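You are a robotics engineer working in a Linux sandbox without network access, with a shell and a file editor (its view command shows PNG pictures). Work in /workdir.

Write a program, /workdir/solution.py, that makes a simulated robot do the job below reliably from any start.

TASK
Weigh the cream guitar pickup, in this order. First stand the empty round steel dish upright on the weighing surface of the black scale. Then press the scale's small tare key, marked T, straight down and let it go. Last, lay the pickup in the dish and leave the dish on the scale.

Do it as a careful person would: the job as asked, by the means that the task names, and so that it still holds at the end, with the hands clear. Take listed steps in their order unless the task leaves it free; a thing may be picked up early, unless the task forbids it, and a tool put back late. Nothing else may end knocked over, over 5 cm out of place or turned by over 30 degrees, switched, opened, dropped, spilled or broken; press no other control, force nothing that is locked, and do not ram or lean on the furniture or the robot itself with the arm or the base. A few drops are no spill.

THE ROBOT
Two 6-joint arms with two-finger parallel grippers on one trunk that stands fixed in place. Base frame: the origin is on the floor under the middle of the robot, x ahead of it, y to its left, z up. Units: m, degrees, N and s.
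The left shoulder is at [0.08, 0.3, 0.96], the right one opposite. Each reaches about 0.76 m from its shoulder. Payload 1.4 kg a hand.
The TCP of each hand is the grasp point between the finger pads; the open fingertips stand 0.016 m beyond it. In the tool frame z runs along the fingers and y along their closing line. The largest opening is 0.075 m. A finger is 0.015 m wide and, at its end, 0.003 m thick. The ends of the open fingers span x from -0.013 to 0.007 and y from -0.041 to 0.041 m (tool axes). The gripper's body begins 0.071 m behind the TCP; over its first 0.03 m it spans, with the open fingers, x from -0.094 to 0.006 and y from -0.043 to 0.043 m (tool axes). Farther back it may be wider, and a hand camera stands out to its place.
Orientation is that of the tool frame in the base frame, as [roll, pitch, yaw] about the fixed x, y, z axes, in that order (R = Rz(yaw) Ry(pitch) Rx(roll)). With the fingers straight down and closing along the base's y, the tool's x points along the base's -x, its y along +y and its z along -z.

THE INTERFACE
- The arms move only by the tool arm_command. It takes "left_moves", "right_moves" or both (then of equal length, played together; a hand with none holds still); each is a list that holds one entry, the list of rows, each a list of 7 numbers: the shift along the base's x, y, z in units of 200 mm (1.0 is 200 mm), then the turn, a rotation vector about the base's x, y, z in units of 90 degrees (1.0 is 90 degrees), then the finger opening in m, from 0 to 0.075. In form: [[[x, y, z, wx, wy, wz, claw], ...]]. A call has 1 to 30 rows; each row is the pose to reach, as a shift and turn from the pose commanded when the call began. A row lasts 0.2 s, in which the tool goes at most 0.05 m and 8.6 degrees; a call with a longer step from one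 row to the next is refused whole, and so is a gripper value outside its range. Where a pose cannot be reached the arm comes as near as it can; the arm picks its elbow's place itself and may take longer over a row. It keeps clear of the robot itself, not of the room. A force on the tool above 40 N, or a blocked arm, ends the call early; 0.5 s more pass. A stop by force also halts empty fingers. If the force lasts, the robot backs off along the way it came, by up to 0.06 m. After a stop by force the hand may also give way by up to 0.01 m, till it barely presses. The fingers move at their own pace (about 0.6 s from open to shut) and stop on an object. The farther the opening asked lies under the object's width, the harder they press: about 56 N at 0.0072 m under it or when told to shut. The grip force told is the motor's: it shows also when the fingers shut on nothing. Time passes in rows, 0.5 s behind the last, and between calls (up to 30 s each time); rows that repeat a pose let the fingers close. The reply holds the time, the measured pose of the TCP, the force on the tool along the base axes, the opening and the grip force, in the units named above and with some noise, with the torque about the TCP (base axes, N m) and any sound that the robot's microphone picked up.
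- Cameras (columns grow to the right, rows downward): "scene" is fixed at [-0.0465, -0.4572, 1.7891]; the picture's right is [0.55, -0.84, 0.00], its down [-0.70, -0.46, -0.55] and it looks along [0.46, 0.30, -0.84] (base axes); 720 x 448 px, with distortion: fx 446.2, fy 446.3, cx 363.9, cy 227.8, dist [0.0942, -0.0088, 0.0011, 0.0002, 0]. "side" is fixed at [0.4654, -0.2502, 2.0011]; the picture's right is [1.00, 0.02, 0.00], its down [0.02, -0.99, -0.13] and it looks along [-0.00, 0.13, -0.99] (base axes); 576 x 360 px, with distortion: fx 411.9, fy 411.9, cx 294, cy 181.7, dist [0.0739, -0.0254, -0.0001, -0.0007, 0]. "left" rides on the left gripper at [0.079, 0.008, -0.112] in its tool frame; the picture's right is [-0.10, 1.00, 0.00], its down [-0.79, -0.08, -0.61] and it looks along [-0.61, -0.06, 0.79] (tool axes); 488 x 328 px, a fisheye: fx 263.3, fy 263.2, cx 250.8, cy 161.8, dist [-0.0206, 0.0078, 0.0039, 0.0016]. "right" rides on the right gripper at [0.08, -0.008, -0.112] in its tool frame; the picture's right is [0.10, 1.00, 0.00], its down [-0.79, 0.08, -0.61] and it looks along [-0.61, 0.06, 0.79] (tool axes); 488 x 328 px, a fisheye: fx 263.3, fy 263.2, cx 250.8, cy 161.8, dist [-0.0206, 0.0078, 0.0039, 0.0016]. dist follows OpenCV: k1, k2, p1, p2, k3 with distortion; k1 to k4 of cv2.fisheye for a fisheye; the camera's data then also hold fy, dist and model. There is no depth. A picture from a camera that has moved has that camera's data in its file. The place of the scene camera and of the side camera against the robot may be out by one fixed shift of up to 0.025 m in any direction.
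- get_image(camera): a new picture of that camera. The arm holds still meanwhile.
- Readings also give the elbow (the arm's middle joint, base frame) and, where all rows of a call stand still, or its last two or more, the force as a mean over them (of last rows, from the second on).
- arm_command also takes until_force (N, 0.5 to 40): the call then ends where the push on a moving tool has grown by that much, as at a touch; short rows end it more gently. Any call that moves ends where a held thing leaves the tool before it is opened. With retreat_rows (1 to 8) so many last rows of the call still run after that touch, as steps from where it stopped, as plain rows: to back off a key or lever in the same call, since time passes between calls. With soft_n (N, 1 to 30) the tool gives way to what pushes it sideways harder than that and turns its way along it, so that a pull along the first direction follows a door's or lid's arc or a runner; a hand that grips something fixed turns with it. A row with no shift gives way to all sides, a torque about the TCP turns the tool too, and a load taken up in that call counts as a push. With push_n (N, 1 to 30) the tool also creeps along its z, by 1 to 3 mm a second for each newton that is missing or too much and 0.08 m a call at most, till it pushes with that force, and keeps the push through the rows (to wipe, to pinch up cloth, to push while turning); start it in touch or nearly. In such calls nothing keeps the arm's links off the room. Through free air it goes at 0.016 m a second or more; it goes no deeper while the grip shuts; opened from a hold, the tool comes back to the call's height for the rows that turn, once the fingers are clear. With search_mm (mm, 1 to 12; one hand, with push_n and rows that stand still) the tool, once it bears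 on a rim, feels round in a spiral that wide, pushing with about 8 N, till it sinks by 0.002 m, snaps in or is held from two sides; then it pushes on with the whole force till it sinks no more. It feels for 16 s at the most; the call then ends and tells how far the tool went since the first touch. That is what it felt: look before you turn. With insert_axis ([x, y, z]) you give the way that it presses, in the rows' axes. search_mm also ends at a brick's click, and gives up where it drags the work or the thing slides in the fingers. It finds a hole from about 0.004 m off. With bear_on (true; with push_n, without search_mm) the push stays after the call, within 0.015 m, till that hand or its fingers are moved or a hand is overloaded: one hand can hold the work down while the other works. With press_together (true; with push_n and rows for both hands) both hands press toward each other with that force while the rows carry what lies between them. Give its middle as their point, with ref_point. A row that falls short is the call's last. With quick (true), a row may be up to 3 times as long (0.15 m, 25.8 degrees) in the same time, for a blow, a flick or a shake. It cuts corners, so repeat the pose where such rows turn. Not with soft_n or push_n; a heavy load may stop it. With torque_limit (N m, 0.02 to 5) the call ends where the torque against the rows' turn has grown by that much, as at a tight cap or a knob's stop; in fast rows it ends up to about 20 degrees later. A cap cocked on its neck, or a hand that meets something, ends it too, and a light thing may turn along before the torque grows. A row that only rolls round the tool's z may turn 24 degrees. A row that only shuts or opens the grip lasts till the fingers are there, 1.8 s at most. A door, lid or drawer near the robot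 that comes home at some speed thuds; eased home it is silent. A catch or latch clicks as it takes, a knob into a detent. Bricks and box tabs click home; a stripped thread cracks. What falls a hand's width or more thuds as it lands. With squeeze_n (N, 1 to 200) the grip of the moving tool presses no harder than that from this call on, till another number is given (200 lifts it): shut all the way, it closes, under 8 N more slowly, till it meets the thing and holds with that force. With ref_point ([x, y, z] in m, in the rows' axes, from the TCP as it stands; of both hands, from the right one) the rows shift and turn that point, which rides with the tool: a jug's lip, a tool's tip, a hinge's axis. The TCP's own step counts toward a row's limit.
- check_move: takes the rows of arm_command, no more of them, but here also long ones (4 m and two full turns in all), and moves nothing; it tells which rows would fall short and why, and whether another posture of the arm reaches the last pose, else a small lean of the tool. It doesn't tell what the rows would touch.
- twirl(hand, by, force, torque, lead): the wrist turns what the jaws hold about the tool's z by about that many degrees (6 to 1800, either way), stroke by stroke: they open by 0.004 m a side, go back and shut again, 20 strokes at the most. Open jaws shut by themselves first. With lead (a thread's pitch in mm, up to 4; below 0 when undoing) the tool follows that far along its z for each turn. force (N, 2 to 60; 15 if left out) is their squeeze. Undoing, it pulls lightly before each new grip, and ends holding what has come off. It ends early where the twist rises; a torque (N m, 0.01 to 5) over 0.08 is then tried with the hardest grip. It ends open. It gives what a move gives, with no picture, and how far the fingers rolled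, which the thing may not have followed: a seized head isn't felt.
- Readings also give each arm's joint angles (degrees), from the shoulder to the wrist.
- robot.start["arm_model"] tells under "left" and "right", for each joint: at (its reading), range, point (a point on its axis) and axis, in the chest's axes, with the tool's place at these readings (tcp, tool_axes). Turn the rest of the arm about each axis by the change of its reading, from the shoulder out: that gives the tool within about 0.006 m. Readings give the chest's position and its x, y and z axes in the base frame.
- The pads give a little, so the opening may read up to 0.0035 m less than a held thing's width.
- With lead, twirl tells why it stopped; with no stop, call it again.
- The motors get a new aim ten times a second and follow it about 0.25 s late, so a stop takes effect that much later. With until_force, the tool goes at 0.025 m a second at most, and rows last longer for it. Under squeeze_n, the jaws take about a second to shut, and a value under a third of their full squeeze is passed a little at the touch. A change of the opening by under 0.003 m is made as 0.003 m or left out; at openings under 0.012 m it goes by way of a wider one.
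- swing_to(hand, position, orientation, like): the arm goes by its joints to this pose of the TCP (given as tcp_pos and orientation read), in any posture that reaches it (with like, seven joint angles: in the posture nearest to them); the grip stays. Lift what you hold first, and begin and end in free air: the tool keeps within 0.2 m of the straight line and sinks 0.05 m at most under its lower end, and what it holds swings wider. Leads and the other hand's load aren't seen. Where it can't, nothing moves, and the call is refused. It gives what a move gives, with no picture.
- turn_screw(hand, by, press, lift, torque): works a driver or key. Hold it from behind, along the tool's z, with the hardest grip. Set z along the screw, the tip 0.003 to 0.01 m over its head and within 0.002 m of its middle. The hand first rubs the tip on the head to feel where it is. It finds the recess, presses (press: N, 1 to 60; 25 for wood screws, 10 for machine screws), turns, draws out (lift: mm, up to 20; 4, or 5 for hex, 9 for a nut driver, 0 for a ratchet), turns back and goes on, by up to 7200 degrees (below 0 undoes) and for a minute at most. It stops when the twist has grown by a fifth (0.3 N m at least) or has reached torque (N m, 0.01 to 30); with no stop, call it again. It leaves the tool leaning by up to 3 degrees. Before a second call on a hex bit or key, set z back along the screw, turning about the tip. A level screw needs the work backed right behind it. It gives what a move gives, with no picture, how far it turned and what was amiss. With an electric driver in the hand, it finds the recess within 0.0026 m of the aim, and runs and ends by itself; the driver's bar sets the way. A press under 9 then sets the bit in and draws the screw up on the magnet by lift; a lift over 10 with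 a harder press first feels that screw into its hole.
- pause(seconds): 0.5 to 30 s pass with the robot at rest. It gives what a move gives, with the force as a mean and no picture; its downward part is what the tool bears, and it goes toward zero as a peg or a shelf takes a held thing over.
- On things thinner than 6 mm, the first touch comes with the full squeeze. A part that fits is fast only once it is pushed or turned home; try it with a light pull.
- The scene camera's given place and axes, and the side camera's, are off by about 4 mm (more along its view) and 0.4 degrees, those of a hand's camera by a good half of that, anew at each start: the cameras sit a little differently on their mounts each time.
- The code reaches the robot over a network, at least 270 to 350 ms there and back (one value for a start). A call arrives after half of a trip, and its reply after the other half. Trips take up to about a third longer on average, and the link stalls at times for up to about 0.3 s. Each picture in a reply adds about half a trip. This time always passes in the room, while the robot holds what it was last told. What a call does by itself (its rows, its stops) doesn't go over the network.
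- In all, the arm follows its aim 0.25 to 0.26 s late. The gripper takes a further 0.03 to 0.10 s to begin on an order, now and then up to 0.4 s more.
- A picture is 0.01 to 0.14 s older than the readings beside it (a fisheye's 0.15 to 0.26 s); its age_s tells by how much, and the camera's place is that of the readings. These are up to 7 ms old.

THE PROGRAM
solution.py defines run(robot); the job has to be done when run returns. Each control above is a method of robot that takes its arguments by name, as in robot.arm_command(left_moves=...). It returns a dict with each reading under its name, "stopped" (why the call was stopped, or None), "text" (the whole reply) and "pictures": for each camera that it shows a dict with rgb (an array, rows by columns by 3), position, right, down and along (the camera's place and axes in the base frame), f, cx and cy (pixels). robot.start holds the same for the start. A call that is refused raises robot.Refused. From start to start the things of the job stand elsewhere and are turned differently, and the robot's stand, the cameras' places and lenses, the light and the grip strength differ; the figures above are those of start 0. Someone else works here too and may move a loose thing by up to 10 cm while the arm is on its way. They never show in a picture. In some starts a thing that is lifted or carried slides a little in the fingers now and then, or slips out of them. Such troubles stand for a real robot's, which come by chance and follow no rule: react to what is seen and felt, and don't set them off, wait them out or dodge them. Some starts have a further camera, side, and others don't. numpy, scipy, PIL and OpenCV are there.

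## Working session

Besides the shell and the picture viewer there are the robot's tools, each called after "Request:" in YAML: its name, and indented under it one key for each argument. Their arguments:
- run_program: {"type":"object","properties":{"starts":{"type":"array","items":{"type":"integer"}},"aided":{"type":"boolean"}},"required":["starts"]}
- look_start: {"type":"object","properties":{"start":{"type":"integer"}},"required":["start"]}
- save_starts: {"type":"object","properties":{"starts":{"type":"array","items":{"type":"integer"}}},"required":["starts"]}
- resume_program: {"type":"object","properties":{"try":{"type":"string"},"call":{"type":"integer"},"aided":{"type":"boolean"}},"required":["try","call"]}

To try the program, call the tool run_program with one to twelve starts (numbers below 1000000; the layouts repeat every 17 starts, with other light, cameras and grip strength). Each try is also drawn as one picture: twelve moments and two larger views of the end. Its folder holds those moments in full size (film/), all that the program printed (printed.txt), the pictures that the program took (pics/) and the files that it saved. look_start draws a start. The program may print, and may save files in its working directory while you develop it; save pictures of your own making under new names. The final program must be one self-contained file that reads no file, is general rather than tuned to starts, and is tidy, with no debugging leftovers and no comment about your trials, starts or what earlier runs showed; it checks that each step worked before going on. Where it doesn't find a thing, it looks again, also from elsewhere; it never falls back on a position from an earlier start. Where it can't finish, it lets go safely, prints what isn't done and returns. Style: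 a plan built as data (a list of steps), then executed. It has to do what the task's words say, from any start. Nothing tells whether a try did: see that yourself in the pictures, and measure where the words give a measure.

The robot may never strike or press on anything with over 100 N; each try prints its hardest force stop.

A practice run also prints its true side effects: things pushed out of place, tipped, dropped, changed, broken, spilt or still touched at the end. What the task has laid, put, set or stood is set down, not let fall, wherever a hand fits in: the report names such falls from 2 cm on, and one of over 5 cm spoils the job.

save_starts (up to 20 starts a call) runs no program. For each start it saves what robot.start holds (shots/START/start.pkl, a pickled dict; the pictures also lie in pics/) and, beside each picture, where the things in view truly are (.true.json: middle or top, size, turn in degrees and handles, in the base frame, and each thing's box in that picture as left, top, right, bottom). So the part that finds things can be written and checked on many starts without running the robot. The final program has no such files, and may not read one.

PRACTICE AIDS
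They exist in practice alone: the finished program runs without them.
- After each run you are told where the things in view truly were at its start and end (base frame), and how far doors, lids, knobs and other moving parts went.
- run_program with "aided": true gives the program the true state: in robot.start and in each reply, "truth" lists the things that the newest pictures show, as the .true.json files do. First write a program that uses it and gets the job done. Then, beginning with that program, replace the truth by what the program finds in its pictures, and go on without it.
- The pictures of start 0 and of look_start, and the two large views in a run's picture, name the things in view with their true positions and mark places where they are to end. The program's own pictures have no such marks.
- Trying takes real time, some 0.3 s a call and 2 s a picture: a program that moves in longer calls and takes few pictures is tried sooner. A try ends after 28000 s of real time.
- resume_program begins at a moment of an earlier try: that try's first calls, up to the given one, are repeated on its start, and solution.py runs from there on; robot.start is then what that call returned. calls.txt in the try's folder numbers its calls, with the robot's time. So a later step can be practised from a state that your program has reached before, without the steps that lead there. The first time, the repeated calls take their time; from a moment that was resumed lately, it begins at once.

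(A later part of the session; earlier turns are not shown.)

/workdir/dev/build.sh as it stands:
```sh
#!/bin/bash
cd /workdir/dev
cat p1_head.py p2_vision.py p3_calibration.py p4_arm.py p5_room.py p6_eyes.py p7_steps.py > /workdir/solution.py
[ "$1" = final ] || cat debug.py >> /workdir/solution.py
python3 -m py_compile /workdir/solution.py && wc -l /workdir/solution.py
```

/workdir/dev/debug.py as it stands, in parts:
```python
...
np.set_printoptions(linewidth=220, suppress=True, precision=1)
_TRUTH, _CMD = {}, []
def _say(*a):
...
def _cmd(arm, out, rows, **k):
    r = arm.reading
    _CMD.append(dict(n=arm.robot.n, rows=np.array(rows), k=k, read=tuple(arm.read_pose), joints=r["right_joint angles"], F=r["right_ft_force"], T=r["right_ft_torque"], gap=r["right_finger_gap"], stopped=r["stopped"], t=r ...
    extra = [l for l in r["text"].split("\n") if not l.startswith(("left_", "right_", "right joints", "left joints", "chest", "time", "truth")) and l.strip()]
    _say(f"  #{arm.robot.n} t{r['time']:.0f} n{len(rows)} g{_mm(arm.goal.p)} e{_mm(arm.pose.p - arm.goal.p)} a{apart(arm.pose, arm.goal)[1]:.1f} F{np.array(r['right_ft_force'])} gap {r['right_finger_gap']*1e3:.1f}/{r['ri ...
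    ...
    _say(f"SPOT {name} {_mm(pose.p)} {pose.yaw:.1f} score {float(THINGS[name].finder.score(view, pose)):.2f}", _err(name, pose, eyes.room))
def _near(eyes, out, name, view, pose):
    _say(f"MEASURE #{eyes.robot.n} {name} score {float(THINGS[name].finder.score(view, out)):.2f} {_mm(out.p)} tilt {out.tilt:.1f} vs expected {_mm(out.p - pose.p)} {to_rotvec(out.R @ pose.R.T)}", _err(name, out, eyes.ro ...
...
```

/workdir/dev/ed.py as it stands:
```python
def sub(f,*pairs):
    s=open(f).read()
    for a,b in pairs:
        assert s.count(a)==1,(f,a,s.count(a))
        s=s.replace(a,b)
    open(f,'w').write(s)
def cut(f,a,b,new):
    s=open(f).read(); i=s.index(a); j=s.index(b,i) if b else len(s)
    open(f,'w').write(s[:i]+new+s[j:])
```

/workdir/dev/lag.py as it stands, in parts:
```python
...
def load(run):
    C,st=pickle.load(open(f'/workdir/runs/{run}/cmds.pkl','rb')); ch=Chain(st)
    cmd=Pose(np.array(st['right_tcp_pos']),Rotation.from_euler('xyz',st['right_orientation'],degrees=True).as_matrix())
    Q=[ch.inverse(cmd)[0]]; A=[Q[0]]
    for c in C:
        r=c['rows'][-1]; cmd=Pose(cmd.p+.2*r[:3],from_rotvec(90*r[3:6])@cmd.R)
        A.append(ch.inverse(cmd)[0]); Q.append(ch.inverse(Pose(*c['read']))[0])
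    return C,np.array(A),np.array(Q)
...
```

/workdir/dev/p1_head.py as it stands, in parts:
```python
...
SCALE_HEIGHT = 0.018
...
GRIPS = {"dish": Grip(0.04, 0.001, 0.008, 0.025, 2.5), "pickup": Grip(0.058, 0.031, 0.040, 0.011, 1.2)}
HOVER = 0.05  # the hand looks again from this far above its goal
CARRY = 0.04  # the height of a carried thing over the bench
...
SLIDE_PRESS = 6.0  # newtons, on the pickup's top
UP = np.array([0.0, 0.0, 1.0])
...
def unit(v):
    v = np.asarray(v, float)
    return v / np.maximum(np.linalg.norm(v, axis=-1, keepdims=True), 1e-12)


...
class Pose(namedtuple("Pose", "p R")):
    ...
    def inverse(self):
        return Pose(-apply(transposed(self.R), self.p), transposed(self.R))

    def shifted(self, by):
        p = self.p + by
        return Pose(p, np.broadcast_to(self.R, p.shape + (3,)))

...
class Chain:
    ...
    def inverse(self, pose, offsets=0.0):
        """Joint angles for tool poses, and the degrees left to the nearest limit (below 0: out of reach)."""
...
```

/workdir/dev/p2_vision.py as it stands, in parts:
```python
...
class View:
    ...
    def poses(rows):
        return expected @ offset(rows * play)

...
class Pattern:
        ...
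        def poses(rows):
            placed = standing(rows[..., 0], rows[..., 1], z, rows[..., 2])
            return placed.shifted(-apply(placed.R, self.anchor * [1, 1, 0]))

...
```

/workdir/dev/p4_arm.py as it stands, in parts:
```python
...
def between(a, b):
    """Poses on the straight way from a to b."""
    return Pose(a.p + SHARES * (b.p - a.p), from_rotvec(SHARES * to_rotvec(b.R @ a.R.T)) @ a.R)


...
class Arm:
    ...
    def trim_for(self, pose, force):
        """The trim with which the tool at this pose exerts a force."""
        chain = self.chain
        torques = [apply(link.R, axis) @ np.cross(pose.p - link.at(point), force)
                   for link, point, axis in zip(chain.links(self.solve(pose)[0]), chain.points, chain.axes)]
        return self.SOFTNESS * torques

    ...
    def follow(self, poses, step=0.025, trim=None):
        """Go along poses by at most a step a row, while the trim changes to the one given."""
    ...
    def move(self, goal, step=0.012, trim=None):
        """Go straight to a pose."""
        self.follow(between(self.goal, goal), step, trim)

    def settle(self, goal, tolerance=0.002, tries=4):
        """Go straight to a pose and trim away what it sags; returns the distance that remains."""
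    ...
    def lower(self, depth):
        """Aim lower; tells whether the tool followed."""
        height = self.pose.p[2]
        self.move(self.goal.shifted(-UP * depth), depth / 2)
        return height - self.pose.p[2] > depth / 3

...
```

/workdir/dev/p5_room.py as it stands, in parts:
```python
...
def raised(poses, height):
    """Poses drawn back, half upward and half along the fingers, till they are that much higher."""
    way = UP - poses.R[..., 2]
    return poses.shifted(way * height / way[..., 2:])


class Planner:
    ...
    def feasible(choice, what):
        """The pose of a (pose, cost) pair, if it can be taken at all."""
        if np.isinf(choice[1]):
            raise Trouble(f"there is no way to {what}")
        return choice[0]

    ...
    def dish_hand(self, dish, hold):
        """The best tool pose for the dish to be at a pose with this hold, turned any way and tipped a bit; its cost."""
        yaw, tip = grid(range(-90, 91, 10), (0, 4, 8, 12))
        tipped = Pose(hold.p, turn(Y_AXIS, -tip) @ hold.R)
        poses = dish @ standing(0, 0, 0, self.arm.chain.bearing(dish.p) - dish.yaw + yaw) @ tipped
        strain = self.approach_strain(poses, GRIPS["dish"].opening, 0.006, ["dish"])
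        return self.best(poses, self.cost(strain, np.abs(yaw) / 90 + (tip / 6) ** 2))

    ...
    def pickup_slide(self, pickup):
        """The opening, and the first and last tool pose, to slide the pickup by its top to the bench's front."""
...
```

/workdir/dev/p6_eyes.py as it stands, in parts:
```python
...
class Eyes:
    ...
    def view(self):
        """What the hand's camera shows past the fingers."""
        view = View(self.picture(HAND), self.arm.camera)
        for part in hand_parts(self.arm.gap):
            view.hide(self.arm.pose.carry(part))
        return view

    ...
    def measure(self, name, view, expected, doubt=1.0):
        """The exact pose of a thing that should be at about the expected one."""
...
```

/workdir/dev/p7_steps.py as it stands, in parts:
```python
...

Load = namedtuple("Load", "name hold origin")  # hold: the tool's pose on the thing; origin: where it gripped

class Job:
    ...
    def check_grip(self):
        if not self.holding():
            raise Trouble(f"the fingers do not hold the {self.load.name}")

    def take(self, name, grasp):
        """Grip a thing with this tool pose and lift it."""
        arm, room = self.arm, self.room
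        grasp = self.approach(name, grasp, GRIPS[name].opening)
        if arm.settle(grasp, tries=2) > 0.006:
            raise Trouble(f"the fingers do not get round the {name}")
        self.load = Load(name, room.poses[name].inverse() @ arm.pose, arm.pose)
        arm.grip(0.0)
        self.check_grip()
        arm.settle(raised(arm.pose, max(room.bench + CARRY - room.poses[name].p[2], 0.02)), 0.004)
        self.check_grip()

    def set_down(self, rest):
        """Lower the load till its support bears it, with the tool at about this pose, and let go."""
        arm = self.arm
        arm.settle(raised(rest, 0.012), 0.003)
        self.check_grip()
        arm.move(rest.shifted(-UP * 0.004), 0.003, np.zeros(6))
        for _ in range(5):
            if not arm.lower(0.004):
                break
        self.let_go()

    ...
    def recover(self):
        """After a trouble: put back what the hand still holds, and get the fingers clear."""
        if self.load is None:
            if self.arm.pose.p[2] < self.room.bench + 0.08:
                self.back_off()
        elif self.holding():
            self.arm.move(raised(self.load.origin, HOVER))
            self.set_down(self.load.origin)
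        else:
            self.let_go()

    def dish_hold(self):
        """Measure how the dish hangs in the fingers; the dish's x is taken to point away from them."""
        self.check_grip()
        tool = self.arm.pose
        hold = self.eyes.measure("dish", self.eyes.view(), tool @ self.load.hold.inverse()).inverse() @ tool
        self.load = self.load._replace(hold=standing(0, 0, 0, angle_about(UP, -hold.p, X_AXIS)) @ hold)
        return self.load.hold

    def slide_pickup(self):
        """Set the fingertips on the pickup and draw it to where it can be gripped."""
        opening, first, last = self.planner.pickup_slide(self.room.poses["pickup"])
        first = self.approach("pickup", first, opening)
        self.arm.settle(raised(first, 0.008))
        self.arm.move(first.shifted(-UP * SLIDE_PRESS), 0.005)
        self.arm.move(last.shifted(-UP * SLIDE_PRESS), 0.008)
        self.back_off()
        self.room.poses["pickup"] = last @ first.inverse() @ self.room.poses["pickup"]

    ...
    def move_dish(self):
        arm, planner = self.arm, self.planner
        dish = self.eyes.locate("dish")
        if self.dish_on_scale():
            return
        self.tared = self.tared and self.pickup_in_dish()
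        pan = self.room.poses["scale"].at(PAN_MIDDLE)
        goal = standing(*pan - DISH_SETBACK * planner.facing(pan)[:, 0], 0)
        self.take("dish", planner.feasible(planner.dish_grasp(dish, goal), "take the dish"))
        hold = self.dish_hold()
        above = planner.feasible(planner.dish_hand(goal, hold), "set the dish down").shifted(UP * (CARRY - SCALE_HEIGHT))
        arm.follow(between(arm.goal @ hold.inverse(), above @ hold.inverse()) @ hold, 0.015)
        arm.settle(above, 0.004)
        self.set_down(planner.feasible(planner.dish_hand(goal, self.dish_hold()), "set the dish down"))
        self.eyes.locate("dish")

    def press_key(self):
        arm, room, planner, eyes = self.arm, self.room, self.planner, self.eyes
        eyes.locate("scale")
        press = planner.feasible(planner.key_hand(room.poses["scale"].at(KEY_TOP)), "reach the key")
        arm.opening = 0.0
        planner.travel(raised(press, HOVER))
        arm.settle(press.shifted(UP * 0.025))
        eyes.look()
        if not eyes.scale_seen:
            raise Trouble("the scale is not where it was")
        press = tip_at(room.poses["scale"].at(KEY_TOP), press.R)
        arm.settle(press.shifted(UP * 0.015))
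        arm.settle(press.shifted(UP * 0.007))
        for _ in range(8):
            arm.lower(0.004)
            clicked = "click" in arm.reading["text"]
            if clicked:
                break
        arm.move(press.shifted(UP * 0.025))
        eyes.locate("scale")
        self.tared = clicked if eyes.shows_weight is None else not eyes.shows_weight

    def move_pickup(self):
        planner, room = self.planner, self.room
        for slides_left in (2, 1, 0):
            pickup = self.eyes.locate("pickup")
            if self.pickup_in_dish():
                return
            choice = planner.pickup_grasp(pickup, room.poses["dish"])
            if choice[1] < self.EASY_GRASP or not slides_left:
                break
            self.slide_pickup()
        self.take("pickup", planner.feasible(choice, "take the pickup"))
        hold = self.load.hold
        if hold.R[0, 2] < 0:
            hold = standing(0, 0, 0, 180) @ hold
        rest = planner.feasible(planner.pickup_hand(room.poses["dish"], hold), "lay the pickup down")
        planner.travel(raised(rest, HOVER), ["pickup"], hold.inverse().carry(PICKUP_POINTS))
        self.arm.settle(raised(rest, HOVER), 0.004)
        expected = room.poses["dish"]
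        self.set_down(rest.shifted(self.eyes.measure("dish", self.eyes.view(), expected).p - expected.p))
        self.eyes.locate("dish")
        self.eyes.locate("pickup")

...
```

View /workdir/view/s.png

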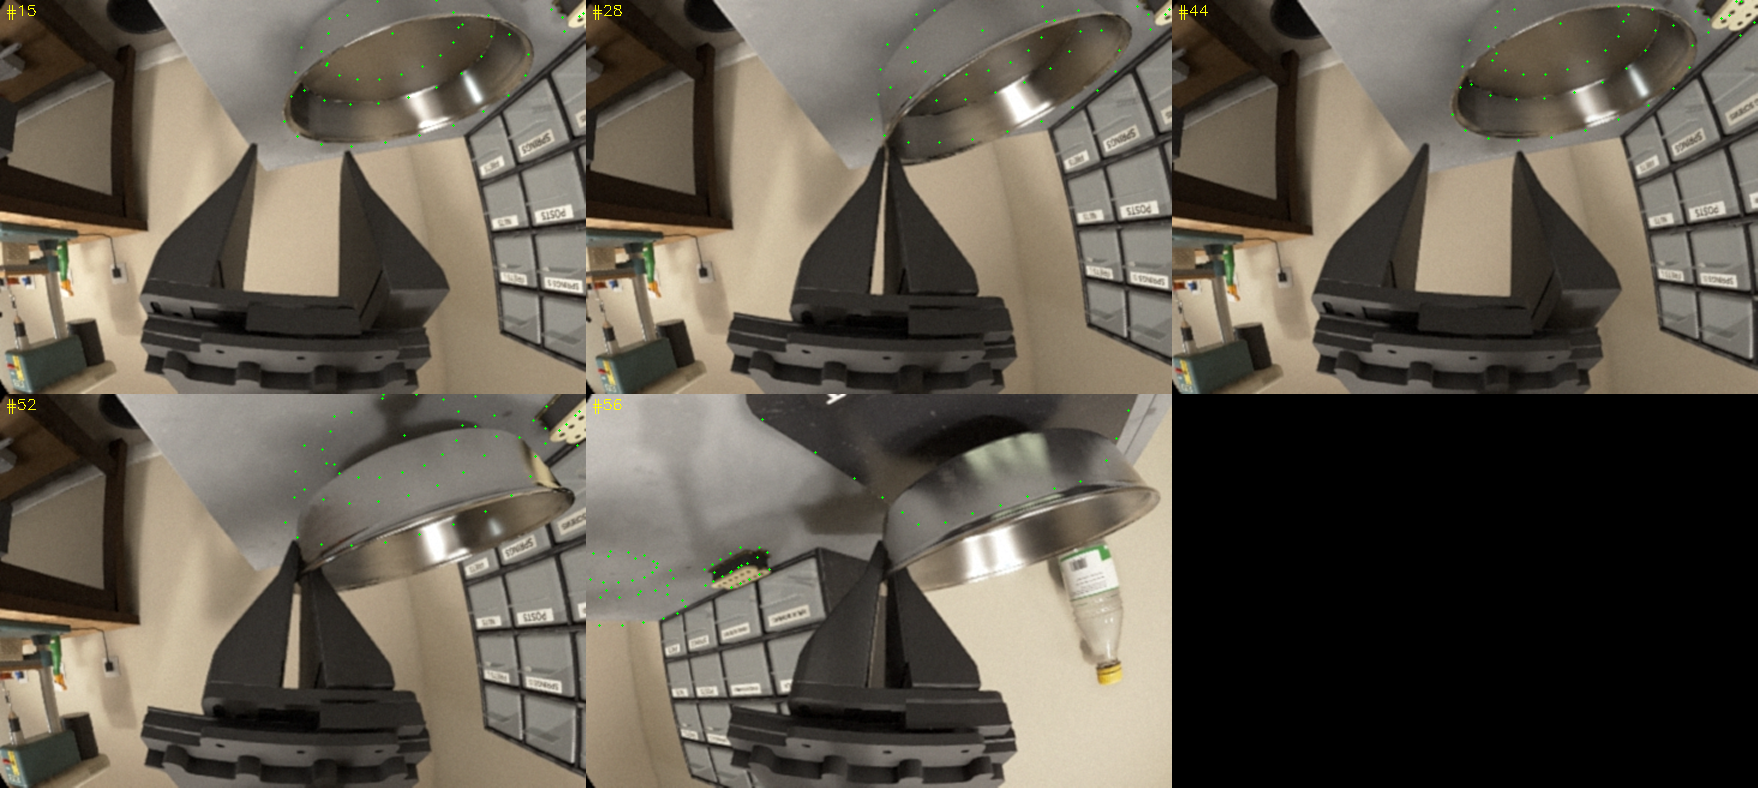

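```bash
cd /workdir/dev; cat > /tmp/e2.py <<'E'
import sys; sys.path.insert(0,'/workdir/dev')
from ed import *
sub('p7_steps.py',
('Load = namedtuple("Load", "name hold origin")  # hold: the tool\'s pose on the thing; origin: where it gripped',
 '# hold: the tool\'s pose on the thing; refuge: the tool\'s pose for putting it down if something goes wrong\nLoad = namedtuple("Load", "name hold refuge")'),
('''        if arm.settle(grasp, tries=2) > 0.006:''','''        if arm.settle(grasp, tries=1) > 0.006:'''),
('''        arm.settle(raised(arm.pose, max(room.bench + CARRY - room.poses[name].p[2], 0.02)), 0.004)
''','''        lifted = raised(arm.pose, max(room.bench + CARRY - room.poses[name].p[2], 0.02))
        arm.move(lifted, trim=arm.trim_for(lifted, UP * GRIPS[name].weight))
        arm.settle(lifted, 0.004)
'''),
('''        arm.settle(raised(rest, 0.012), 0.003)
        self.check_grip()
        arm.move(rest.shifted(-UP * 0.004), 0.003, np.zeros(6))
        for _ in range(5):
''','''        arm.move(raised(rest, 0.008), 0.006)
        arm.move(rest, 0.003, np.zeros(6))
        for _ in range(6):
'''),
('''            self.arm.move(raised(self.load.origin, HOVER))
            self.set_down(self.load.origin)
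''','''            self.arm.move(raised(self.load.refuge, CARRY))
            self.set_down(self.load.refuge)
'''),
('''        hold = self.eyes.measure("dish", self.eyes.view(), tool @ self.load.hold.inverse()).inverse() @ tool
''','''        hold = self.eyes.measure("dish", self.eyes.view(), tool @ self.load.hold.inverse(), 1.5).inverse() @ tool
'''),
('''        self.arm.settle(raised(first, 0.008))
        self.arm.move(first.shifted(-UP * SLIDE_PRESS), 0.005)
        self.arm.move(last.shifted(-UP * SLIDE_PRESS), 0.008)
''','''        push = SLIDE_PRESS * (0.3 * unit(last.p - first.p) - UP)
        arm.settle(raised(first, 0.008))
        arm.move(first.shifted(-UP * 0.004), 0.004)
        arm.move(first, 0.004, arm.trim_for(first, push))
        arm.move(last, 0.008, arm.trim_for(last, push))
'''),
('''        opening, first, last = self.planner.pickup_slide(''','''        arm = self.arm
        opening, first, last = self.planner.pickup_slide('''),
('''        above = planner.feasible(planner.dish_hand(goal, hold), "set the dish down").shifted(UP * (CARRY - SCALE_HEIGHT))
        arm.follow(between(arm.goal @ hold.inverse(), above @ hold.inverse()) @ hold, 0.015)
        arm.settle(above, 0.004)
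''','''        rest = planner.feasible(planner.dish_hand(goal, hold), "set the dish down")
        above = rest.shifted(UP * (CARRY - SCALE_HEIGHT))
        arm.follow(between(arm.goal @ hold.inverse(), above @ hold.inverse()) @ hold, 0.015)
        self.load = self.load._replace(refuge=rest)
        arm.settle(above, 0.004)
'''),
('''        arm.settle(press.shifted(UP * 0.015))
        arm.settle(press.shifted(UP * 0.007))
        for _ in range(8):
            arm.lower(0.004)
            clicked = "click" in arm.reading["text"]
            if clicked:
                break
''','''        arm.settle(press.shifted(UP * 0.015))
        arm.settle(press.shifted(UP * 0.008))
        for _ in range(7):
            arm.lower(0.004)
            clicked = "click" in arm.reading["text"]
            if clicked:
                arm.lower(0.006)
                break
'''),
('''        self.set_down(rest.shifted(self.eyes.measure("dish", self.eyes.view(), expected).p - expected.p))
''','''        rest = rest.shifted(self.eyes.measure("dish", self.eyes.view(), expected).p - expected.p)
        self.arm.settle(raised(rest, 0.02), 0.003)
        self.set_down(rest)
'''))
sub('debug.py',("def _near(eyes, out, name, view, pose):","def _near(eyes, out, name, view, pose, *a):"),
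('"truth"))','"truth", "right joints"))') if False else ("_TRUTH, _CMD = {}, []","_TRUTH, _CMD = {}, []"))
E
python3 /tmp/e2.py; ./build.sh; grep -n "right joints" debug.py | cut -c1-200
```

```text
1417 /workdir/solution.py
38:    extra = [l for l in r["text"].split("\n") if not l.startswith(("left_", "right_", "right joints", "left joints", "chest", "time", "truth")) and l.strip()]
```

Request:
run_program:
  starts: [16,6,3]
  aided: true

```text
start 16: the program ran to its end; ended at 646 s after 293 calls; force stops 1, the hardest at 40 N; side effects: none; picture: runs/012_start16/film.png
truly, at the start (base frame, m): steel parts dish middle [0.57, -0.362, 0.921], turned -96.0 degrees; bench scale pan top [0.664, -0.02, 0.918], turned -90.0 degrees; bench scale tare button middle [0.56, -0.075, 0.919], slid to -0.0 (shut 0.0, open 0.002); cream humbucker pickup middle [0.693, -0.285, 0.909], turned 90.0 degrees; parts dish top [0.57, -0.362, 0.914], turned -96.0 degrees; bench scale middle [0.646, -0.02, 0.909], turned -90.0 degrees
truly, at the end (base frame, m): steel parts dish middle [0.661, -0.02, 0.939], turned -106.0 degrees; bench scale pan top [0.664, -0.02, 0.918], turned -90.0 degrees; bench scale tare button middle [0.56, -0.075, 0.919], slid to -0.0 (shut 0.0, open 0.002); cream humbucker pickup middle [0.664, -0.022, 0.941], turned 43.0 degrees; parts dish top [0.661, -0.02, 0.932], turned -106.0 degrees; amber control knob middle [0.795, -0.362, 0.993], turned -180.0 degrees; bench scale middle [0.646, -0.02, 0.909], turned -90.0 degrees; third second parts cabinet drawer middle [0.813, -0.361, 1.002], slid to 0.0 (shut 0.0, open 0.125); second second parts cabinet drawer middle [0.813, -0.361, 1.075], slid to 0.0 (shut 0.0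, open 0.125); third left parts cabinet drawer middle [0.813, -0.264, 1.002], slid to 0.0 (shut 0.0, open 0.125); bottom second parts cabinet drawer middle [0.813, -0.361, 0.929], slid to 0.0 (shut 0.0, open 0.125); second left parts cabinet drawer middle [0.813, -0.264, 1.075], slid to 0.0 (shut 0.0, open 0.125); third third parts cabinet drawer middle [0.813, -0.458, 1.002], slid to 0.0 (shut 0.0, open 0.125); second third parts cabinet drawer middle [0.813, -0.458, 1.075], slid to 0.0 (shut 0.0, open 0.125); top second parts cabinet drawer middle [0.813, -0.361, 1.148], slid to 0.0 (shut 0.0, open 0.125); bottom left parts cabinet drawer middle [0.813, -0.264, 0.929], slid to 0.0 (shut 0.0, open 0.125)
truly, parts that move: bench scale tare button slides from 0 (shut) to 2 (open) mm: -0 at the start, -0 to 2 on the way, -0 at the end; third second parts cabinet drawer slides from 0 (shut) to 125 (open) mm: 0 at the start, 0 to 0 on the way, 0 at the end; second second parts cabinet drawer slides from 0 (shut) to 125 (open) mm: 0 at the start, 0 to 0 on the way, 0 at the end; third left parts cabinet drawer slides from 0 (shut) to 125 (open) mm: 0 at the start, 0 to 0 on the way, 0 at the end; second left parts cabinet drawer slides from 0 (shut) to 125 (open) mm: 0 at the start, 0 to 0 on the way, 0 at the end; bottom second parts cabinet drawer slides from 0 (shut) to 125 (open) mm: 0 at the start, 0 to 0 on the way, 0 at the end; third third parts cabinet drawer slides from 0 (shut) to 125 (open) mm: 0 at the start, 0 to 0 on the way, 0 at the end; bottom left parts cabinet drawer slides from 0 (shut) to 125 (open) mm: 0 at the start, 0 to 0 on the way, 0 at the end
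Trying to lay the pickup in the dish: there is no way to take the pickup.
Trying to lay the pickup in the dish: there is no way to take the pickup.
Trying to lay the pickup in the dish: there is no way to take the pickup.
Trying to lay the pickup in the dish: there is no way to take the pickup.
Trying to lay the pickup in the dish: the move ended early: stopped in row 11 (right hand): the force on the tool passed its limit at 40 N (the readings are from after the stop); the commanded pose is now the measured one.
Trying to lay the pickup in the dish: there is no way to take the pickup.
Done: the pickup lies in the dish on the tared scale.

start 6: the program ran to its end; ended at 312 s after 135 calls; force stops 0; side effects: none; picture: runs/012_start6/film.png
truly, at the start (base frame, m): steel parts dish middle [0.628, -0.339, 0.921], turned -91.0 degrees; bench scale pan top [0.608, 0.014, 0.918], turned -90.0 degrees; bench scale tare button middle [0.504, -0.041, 0.919], slid to -0.0 (shut 0.0, open 0.002); cream humbucker pickup middle [0.692, -0.163, 0.909], turned -100.0 degrees; parts dish top [0.628, -0.339, 0.914], turned -91.0 degrees; bench scale middle [0.59, 0.014, 0.909], turned -90.0 degrees; bottom left parts cabinet drawer middle [0.813, -0.264, 0.929], slid to 0.0 (shut 0.0, open 0.125); bottom second parts cabinet drawer middle [0.813, -0.361, 0.929], slid to 0.0 (shut 0.0, open 0.125); third left parts cabinet drawer middle [0.813, -0.264, 1.002], slid to 0.0 (shut 0.0, open 0.125); third second parts cabinet drawer middle [0.813, -0.361, 1.002], slid to 0.0 (shut 0.0, open 0.125); right cupboard door middle [0.457, -0.425, 0.47], turned to 0.0 degrees (shut 0.0, open 105.0); tremolo spring middle [0.8, -0.482, 0.916], turned -171.0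 degrees; spare bridge post middle [0.8, -0.459, 0.995], turned -171.0 degrees; tremolo spring middle [0.812, -0.458, 0.916], turned -180.0 degrees; bottom third parts cabinet drawer middle [0.813, -0.458, 0.929], slid to 0.0 (shut 0.0, open 0.125); spare bridge post middle [0.812, -0.435, 0.995], turned 180.0 degrees
truly, at the end (base frame, m): steel parts dish middle [0.604, 0.01, 0.939], turned -89.0 degrees; bench scale pan top [0.608, 0.014, 0.918], turned -90.0 degrees; bench scale tare button middle [0.504, -0.041, 0.919], slid to -0.0 (shut 0.0, open 0.002); cream humbucker pickup middle [0.606, 0.014, 0.941], turned -149.0 degrees; parts dish top [0.604, 0.01, 0.932], turned -89.0 degrees; bench scale middle [0.59, 0.014, 0.909], turned -90.0 degrees; amber control knob middle [0.795, -0.362, 0.993], turned -180.0 degrees; third second parts cabinet drawer middle [0.813, -0.361, 1.002], slid to 0.0 (shut 0.0, open 0.125); second second parts cabinet drawer middle [0.813, -0.361, 1.075], slid to 0.0 (shut 0.0, open 0.125); third left parts cabinet drawer middle [0.813, -0.264, 1.002], slid to 0.0 (shut 0.0, open 0.125); bottom second parts cabinet drawer middle [0.813, -0.361, 0.929], slid to 0.0 (shut 0.0, open 0.125); second left parts cabinet drawer middle [0.813, -0.264, 1.075], slid to 0.0 (shut 0.0, open 0.125); third third parts cabinet drawer middle [0.813, -0.458, 1.002], slid to 0.0 (shut 0.0, open 0.125); second third parts cabinet drawer middle [0.813, -0.458, 1.075], slid to 0.0 (shut 0.0, open 0.125); top second parts cabinet drawer middle [0.813, -0.361, 1.148], slid to 0.0 (shut 0.0, open 0.125); bottom left parts cabinet drawer middle [0.813, -0.264, 0.929], slid to 0.0 (shut 0.0, open 0.125)
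truly, parts that move: bench scale tare button slides from 0 (shut) to 2 (open) mm: -0 at the start, -0 to 2 on the way, -0 at the end; bottom left parts cabinet drawer slides from 0 (shut) to 125 (open) mm: 0 at the start, 0 to 0 on the way, 0 at the end; bottom second parts cabinet drawer slides from 0 (shut) to 125 (open) mm: 0 at the start, 0 to 0 on the way, 0 at the end; third left parts cabinet drawer slides from 0 (shut) to 125 (open) mm: 0 at the start, 0 to 0 on the way, 0 at the end; third second parts cabinet drawer slides from 0 (shut) to 125 (open) mm: 0 at the start, 0 to 0 on the way, 0 at the end; right cupboard door turns from 0 (shut) to 105 (open) degrees: 0 at the start, 0 to 0 on the way, 0 at the end; bottom third parts cabinet drawer slides from 0 (shut) to 125 (open) mm: 0 at the start, 0 to 0 on the way, 0 at the end; second left parts cabinet drawer slides from 0 (shut) to 125 (open) mm: 0 at the start, 0 to 0 on the way, 0 at the end
Trying to lay the pickup in the dish: there is no way to take the pickup.
Done: the pickup lies in the dish on the tared scale.

start 3: the program ran to its end; ended at 230 s after 100 calls; force stops 0; side effects: none; picture: runs/012_start3/film.png
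truly, at the start (base frame, m): steel parts dish middle [0.589, -0.345, 0.921], turned 10.0 degrees; bench scale pan top [0.608, 0.019, 0.918], turned -90.0 degrees; bench scale tare button middle [0.504, -0.036, 0.919], slid to -0.0 (shut 0.0, open 0.002); cream humbucker pickup middle [0.532, -0.194, 0.909], turned 104.0 degrees; parts dish top [0.589, -0.345, 0.914], turned 10.0 degrees; bench scale middle [0.59, 0.019, 0.909], turned -90.0 degrees
truly, at the end (base frame, m): steel parts dish middle [0.601, 0.016, 0.939], turned 58.0 degrees; bench scale pan top [0.608, 0.019, 0.918], turned -90.0 degrees; bench scale tare button middle [0.504, -0.036, 0.919], slid to -0.0 (shut 0.0, open 0.002); cream humbucker pickup middle [0.611, 0.019, 0.941], turned -150.0 degrees; parts dish top [0.601, 0.016, 0.932], turned 58.0 degrees; bench scale middle [0.59, 0.019, 0.909], turned -90.0 degrees; amber control knob middle [0.795, -0.362, 0.993], turned -180.0 degrees; black control knob middle [0.794, -0.265, 0.993], turned -180.0 degrees; neck screw middle [0.778, -0.268, 0.915], turned -171.0 degrees; third second parts cabinet drawer middle [0.813, -0.361, 1.002], slid to 0.0 (shut 0.0, open 0.125); second second parts cabinet drawer middle [0.813, -0.361, 1.075], slid to 0.0 (shut 0.0, open 0.125); third left parts cabinet drawer middle [0.813, -0.264, 1.002], slid to 0.0 (shut 0.0, open 0.125); second left parts cabinet drawer middle [0.813, -0.264, 1.075], slid to 0.0 (shut 0.0, open 0.125); bottom second parts cabinet drawer middle [0.813, -0.361, 0.929], slid to 0.0 (shut 0.0, open 0.125); third third parts cabinet drawer middle [0.813, -0.458, 1.002], slid to 0.0 (shut 0.0, open 0.125); second third parts cabinet drawer middle [0.813, -0.458, 1.075], slid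 to 0.0 (shut 0.0, open 0.125)
truly, parts that move: bench scale tare button slides from 0 (shut) to 2 (open) mm: -0 at the start, -0 to 2 on the way, -0 at the end; third second parts cabinet drawer slides from 0 (shut) to 125 (open) mm: 0 at the start, 0 to 0 on the way, 0 at the end; second second parts cabinet drawer slides from 0 (shut) to 125 (open) mm: 0 at the start, 0 to 0 on the way, 0 at the end; third left parts cabinet drawer slides from 0 (shut) to 125 (open) mm: 0 at the start, 0 to 0 on the way, 0 at the end; second left parts cabinet drawer slides from 0 (shut) to 125 (open) mm: 0 at the start, 0 to 0 on the way, 0 at the end; bottom second parts cabinet drawer slides from 0 (shut) to 125 (open) mm: 0 at the start, 0 to 0 on the way, 0 at the end; bottom left parts cabinet drawer slides from 0 (shut) to 125 (open) mm: 0 at the start, 0 to 0 on the way, 0 at the end; top left parts cabinet drawer slides from 0 (shut) to 125 (open) mm: 0 at the start, 0 to 0 on the way, 0 at the end
Done: the pickup lies in the dish on the tared scale.
```

```bash
cd /workdir/dev; sed -n '/== move_pickup/,$p' /workdir/runs/012_start6/dbg.txt | cut -c1-170 | head -75; echo ======; sed -n '/== move_pickup/,$p' /workdir/runs/012_start3/dbg.txt | cut -c1-170 | head -32
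```

```text
== move_pickup
  #54 t128 n10 g[ 623.1 -171.1  985.2] e[ 0.1 -0.2  0.9] a0.4 F[-0.2  0.8  0. ] gap 75.0/0   
LOOK #55 scale_seen False weight None q [ 0.  -1.1  1.4  2.  -3.  -1.5] scale [576.9  25.9 903.1] 0.6 slack [0. 0. 0.]
SPOT pickup [ 684.8 -151.1  903.1] 80.7 score 0.74 ERR [ 4.1 -1.1  0. ] yaw 0.1 true tilt 0
GRASP cost inf
== slide_pickup
== approach
  #56 t131 n2 g[ 652.5 -158.8  985.8] e[ 1.9 -0.2  1.9] a0.3 F[6.4 1.3 2.9] gap 40.0/0   
LOOK #57 scale_seen False weight None q [ 0.  -1.1  1.4  2.  -3.  -1.5] scale [576.9  25.9 903.1] 0.6 slack [0. 0. 0.]
MEASURE #57 pickup score 0.80 [ 682.3 -147.9  905.6] tilt 0.0 vs expected [-2.5  3.2  2.5] [0.  0.  0.1] ERR [1.7 2.1 2.5] yaw 0.3 true tilt 0
  #58 t134 n3 g[ 661.6 -152.9  960.3] e[-1.1 -0.9 -3.1] a0.6 F[-8.5 -3.3 -1.8] gap 40.0/0   
  #59 t135 n2 g[ 661.6 -152.9  960.3] e[1.4 0.5 0.1] a0.2 F[3.5 0.  0.6] gap 40.0/0   
 settle 1.5 trim [ 0.  -0.2  0.  -0.4 -0.   0.1] q [13.8 53.1 42.2 36.2 93.1  1.7]
  #60 t137 n3 g[ 667.3 -151.5  946.3] e[1.8 0.4 2.4] a0.9 F[-7.7 -2.2 -0.9] gap 40.0/0   
  #61 t138 n1 g[ 667.3 -151.5  946.3] e[-0.3  0.5  0.9] a0.1 F[-8.2 -2.3 -1.5] gap 40.0/0   
 settle 1.1 trim [ 0.   0.3 -0.9  0.9 -0.2  0. ] q [13.8 54.7 42.1 35.  93.1  1.7]
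  #62 t141 n4 g[ 670.6 -150.7  934.3] e[-0.8 -0.7  5.2] a0.2 F[-8.3 -1.6  0. ] gap 40.0/0   
  #63 t144 n13 g[ 670.6 -150.7  938.3] e[ 4.7  3.  -1.6] a1.2 F[-5.8 -2.4  4.6] gap 40.0/0   
  #64 t151 n28 g[ 517.7 -151.5  935.8] e[ 39.4   1.5 -16.7] a14.6 F[5.9 1.9 2.4] gap 40.0/1   
  #65 t154 n9 g[ 517.7 -151.5  935.8] e[ -8.5   0.6 -16.4] a2.6 F[-1.1 -3.7  0.5] gap 40.0/0   
  #66 t156 n2 g[ 509.3 -150.8  919.4] e[ 0.7 -0.2  1.9] a0.3 F[2.  1.4 0.5] gap 40.0/0   
  #67 t158 n6 g[ 495.8 -135.7  969.5] e[-0.9 -0.2 -0.7] a0.2 F[ 3.3  1.2 -1. ] gap 40.0/0   
  #68 t163 n14 g[ 495.1 -170.8 1002.4] e[-1.   0.7  0.8] a0.1 F[-1.6 -0.2 -2.7] gap 75.0/0   
LOOK #69 scale_seen True weight False q [-0.  -1.   1.3  2.  -3.  -1.4] scale [577.3  25.5 903.3] 0.4 slack [-0.3  0.1 -0.2]
SPOT pickup None
  #70 t168 n9 g[ 400. -350. 1030.] e[-0.3  0.5  0.2] a0.4 F[ 3.9 -0.7  2.1] gap 75.0/0   
  #73 t174 n13 g[ 619.4 -161.1  985.4] e[ 3.1 -2.3  0.5] a0.5 F[3.9 0.8 1.3] gap 75.0/0   
LOOK #74 scale_seen False weight None q [-0.  -1.   1.3  2.  -3.  -1.4] scale [577.3  25.5 903.3] 0.4 slack [0. 0. 0.]
SPOT pickup [ 683.8 -147.5  903.3] 79.1 score 0.72 ERR [4.2 3.2 0. ] yaw 0.7 true tilt 0
GRASP cost inf
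== slide_pickup
== approach
  #75 t177 n2 g[ 651.5 -155.4  986. ] e[ 0.5 -1.4  1.7] a0.2 F[-4.8 -1.6 -0.7] gap 40.0/0   
LOOK #76 scale_seen False weight None q [-0.  -1.   1.3  2.  -3.  -1.4] scale [577.3  25.5 903.3] 0.4 slack [0. 0. 0.]
MEASURE #76 pickup score 0.80 [ 681.2 -148.7  905.3] tilt 0.0 vs expected [-2.6 -1.1  2.1] [ 0.   0.  -0.1] ERR [1.6 2.1 2.1] yaw 0.6 true tilt 0
  #77 t180 n3 g[ 660.5 -153.7  960. ] e[ 0.3 -0.9  1.9] a0.4 F[-3.7 -2.3 -0.6] gap 40.0/0   
  #78 t182 n1 g[ 660.5 -153.7  960. ] e[-0.8 -0.8  0.4] a0.1 F[-9.3 -2.  -1.7] gap 40.0/0   
 settle 1.2 trim [ 0.1  0.4 -0.5  0.5 -0.   0.1] q [13.7 51.9 44.2 35.6 93.1  1.3]
  #79 t183 n2 g[ 666.2 -152.3  946. ] e[1.9 0.7 0.8] a0.2 F[ 2.3 -0.3  1.5] gap 40.0/0   
  #80 t185 n1 g[ 666.2 -152.3  946. ] e[ 0.  -0.  -5.1] a0.6 F[8.4 2.5 1.4] gap 40.0/0   
  #81 t186 n1 g[ 666.2 -152.3  946. ] e[-1.3 -0.8 -4.6] a0.5 F[ 4.6  1.  -0.6] gap 40.0/0   
  #82 t188 n1 g[ 666.2 -152.3  946. ] e[-0.8 -0.1  1.6] a0.2 F[-4.9 -1.1 -1.7] gap 40.0/0   
 settle 1.8 trim [ 0.2 -1.1  0.8 -0.4  0.3 -0. ] q [13.8 54.  43.3 34.6 93.1  1.4]
  #83 t190 n4 g[ 669.5 -151.5  934. ] e[-0.1  0.2  6.1] a0.8 F[12.8  2.2  3.4] gap 40.0/0   
  #84 t194 n15 g[ 669.5 -151.5  938. ] e[ 2.2  2.1 -1.4] a0.7 F[-3.9 -1.   5.1] gap 40.0/0   
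  #85 t201 n28 g[ 518.3 -151.7  936. ] e[ 40.2   1.1 -17.1] a14.7 F[4.5 0.6 1.2] gap 40.0/1   
  #86 t204 n9 g[ 518.3 -151.7  936. ] e[ -5.3   0.6 -16.6] a2.0 F[ 1.4 -0.4  1.2] gap 40.0/1   
  #87 t205 n2 g[ 513.  -151.   919.4] e[ 0.1 -0.5  0.7] a0.3 F[0.6 1.1 0.6] gap 40.0/0   
  #88 t208 n6 g[ 499.2 -136.   969.4] e[-1.8 -1.1 -2.8] a0.5 F[-0.5 -0.4 -1.3] gap 40.0/0   
  #89 t212 n14 g[ 495.7 -170.9 1002.5] e[-1.1  0.1 -0.3] a0.4 F[-2.2 -0.6 -2.5] gap 75.0/0   
LOOK #90 scale_seen True weight False q [-0.1 -1.1  1.3  2.  -3.1 -1.4] scale [577.3  25.3 903.5] 0.4 slack [-0.2  0.1 -0.2]
SPOT pickup None
  #91 t217 n9 g[ 400. -350. 1030.] e[ 1.7  0.9 -1. ] a0.4 F[ 3.9 -0.3  1.9] gap 75.0/0   
  #94 t223 n13 g[ 619.  -160.9  985.6] e[ 0.4  1.4 -0.2] a0.4 F[-7.4 -2.3 -1.8] gap 75.0/0   
LOOK #95 scale_seen False weight None q [-0.1 -1.1  1.3  2.  -3.1 -1.4] scale [577.3  25.3 903.5] 0.4 slack [0. 0. 0.]
SPOT pickup [ 682.5 -148.2  903.5] 79.0 score 0.73 ERR [2.9 2.8 0. ] yaw 0.6 true tilt 0
GRASP cost inf
== move_pickup TROUBLE there is no way to take the pickup
== recover
== move_pickup
  #96 t226 n1 g[ 620.  -164.8  985.6] e[-0.8  1.6 -0.4] a0.2 F[-5.1 -1.8 -2.3] gap 75.0/0   
LOOK #97 scale_seen False weight None q [-0.1 -1.1  1.3  2.  -3.1 -1.4] scale [577.3  25.3 903.5] 0.4 slack [0. 0. 0.]
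SPOT pickup [ 684.5 -151.9  903.5] 78.9 score 0.72 ERR [ 4.8 -0.9  0. ] yaw 0.5 true tilt 0
GRASP cost inf
== slide_pickup
== approach
  #98 t230 n2 g[ 652.1 -159.5  986.2] e[2.3 2.9 0.4] a0.3 F[-16.4  -3.6  -5.8] gap 40.0/0   
LOOK #99 scale_seen False weight None q [-0.1 -1.1  1.3  2.  -3.1 -1.4] scale [577.3  25.3 903.5] 0.4 slack [0. 0. 0.]
MEASURE #99 pickup score 0.80 [ 681.9 -151.8  904.6] tilt 0.0 vs expected [-2.5  0.1  1.1] [ 0.   0.  -0.8] ERR [ 2.3 -0.8  1.1] yaw -0.3 true tilt 0
  #100 t232 n3 g[ 661.1 -156.4  959.3] e[-1.2  0.1 -0.1] a0.2 F[-0.1  0.5  1. ] gap 40.0/0   
 settle 1.2 trim [0. 0. 0. 0. 0. 0.] q [13.7 52.  44.3 35.6 94.   2. ]
  #101 t234 n2 g[ 666.9 -155.2  945.3] e[-0.5 -0.   0.7] a0.3 F[-7.6 -0.2 -0.8] gap 40.0/0   
 settle 0.8 trim [0. 0. 0. 0. 0. 0.] q [13.6 54.2 43.3 34.5 93.5  2. ]
  #102 t236 n5 g[ 670.2 -154.4  933.3] e[5.3 2.1 6.3] a1.8 F[5.  1.6 2.8] gap 40.0/0   
  #103 t240 n13 g[ 670.2 -154.4  937.3] e[ 3.8  2.1 -0.3] a1.0 F[-0.8  0.   6.4] gap 40.0/0   
======
== move_pickup
  #59 t139 n9 g[ 587.5 -207.8  993.5] e[ 1.1 -2.1  0.2] a0.5 F[-0.2  0.2  1.6] gap 74.8/0   
LOOK #60 scale_seen False weight None q [-0.1 -0.5 -0.4 -2.  -0.8 -2.1] scale [601.5  20.7 904.9] -0.1 slack [0. 0. 0.]
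SPOT pickup [ 642.9 -200.5  904.9] 104.5 score 0.79 ERR [ 1.  -1.1  0. ] yaw -0.4 true tilt 0
GRASP cost inf
== slide_pickup
== approach
  #61 t142 n3 g[ 614.1 -205.5  987.6] e[ 1.2 -0.2 -0.3] a0.4 F[4.7 0.9 0.8] gap 39.7/0   
LOOK #62 scale_seen False weight None q [-0.1 -0.5 -0.4 -2.  -0.8 -2.1] scale [601.5  20.7 904.9] -0.1 slack [0. 0. 0.]
MEASURE #62 pickup score 0.80 [ 642.2 -200.5  906.2] tilt 0.0 vs expected [-0.7  0.   1.3] [0.  0.  0.8] ERR [ 0.3 -1.1  1.3] yaw 0.4 true tilt 0
  #63 t145 n4 g[ 625.1 -203.7  960.9] e[-1.   0.3  1. ] a0.1 F[0.2 1.  1.5] gap 39.7/0   
 settle 1.4 trim [0. 0. 0. 0. 0. 0.] q [ 9.7 37.3 70.  29.6 90.1  1.5]
  #64 t147 n2 g[ 631.  -202.6  946.9] e[ 1.9 -0.1 -0.9] a0.2 F[ 0.6 -0.1  0.8] gap 39.7/0   
  #65 t148 n1 g[ 631.  -202.6  946.9] e[-2.2  0.3 -4.2] a0.9 F[ 5.7  1.1 -0.9] gap 39.7/0   
  #66 t150 n1 g[ 631.  -202.6  946.9] e[1.  0.1 2.2] a0.6 F[ 2.2  0.4 -1.4] gap 39.7/0   
  #67 t151 n2 g[ 631.  -202.6  946.9] e[0.2 0.3 1.4] a0.3 F[-2.2  0.2 -0.1] gap 39.7/0   
 settle 1.4 trim [ 0.  -0.4  0.   0.2  0.  -0.1] q [ 9.7 39.2 69.9 27.7 90.3  1.3]
  #68 t154 n4 g[ 634.3 -202.   934.9] e[-0.3  0.   5.2] a0.3 F[ 0.  -0.2  2.1] gap 39.7/0   
  #69 t157 n13 g[ 634.3 -202.   938.9] e[ 0.3  0.6 -1.1] a0.3 F[-2.3  0.   6.4] gap 39.7/0   
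  #70 t164 n28 g[ 548.5 -208.1  937.6] e[22.5  7.8 -0.8] a13.4 F[2.6 0.9 6.2] gap 39.7/0   
  #71 t167 n9 g[ 548.5 -208.1  937.6] e[-1.7  0.5 -2.3] a0.6 F[-3.9  1.5  3.7] gap 40.0/0   
  #72 t169 n3 g[ 546.8 -207.6  935.3] e[0.1 1.4 1. ] a0.4 F[-1.4  0.3  0.4] gap 39.7/0   
  #73 t172 n6 g[ 539.5 -227.4  985.3] e[-1.6 -0.2 -4.7] a0.7 F[ 0.3  0.8 -1.8] gap 39.7/0   
  #74 t176 n14 g[ 520.  -204.9 1005.1] e[ 0.2 -1.  -0.8] a0.4 F[-6.8 -1.5 -3.7] gap 74.8/0   
LOOK #75 scale_seen True weight False q [-0.2 -0.5 -0.4 -2.1 -0.8 -2. ] scale [602.   20.4 904.6] -0.3 slack [-0.5 -0.4  0.2]
SPOT pickup [ 596.  -225.9  904.6] 145.5 score 0.82 ERR [ 0.1 -0.4  0. ] yaw 0.7 true tilt 0
  #76 t179 n2 g[ 535.3 -233.3 1023.1] e[ 0.2  0.4 -5.3] a0.7 F[ 1.4  1.3 -0.9] gap 74.8/0   
LOOK #77 scale_seen True weight None q [-0.2 -0.6 -0.3 -2.1 -0.8 -2. ] scale [601.7  20.2 904.9] -0.3 slack [-0.   0.3 -0.3]
SPOT pickup [ 596.2 -227.2  904.9] 145.3 score 0.80 ERR [ 0.7 -1.5  0. ] yaw 0.6 true tilt 0
GRASP cost 2.2
== take
== approach
```

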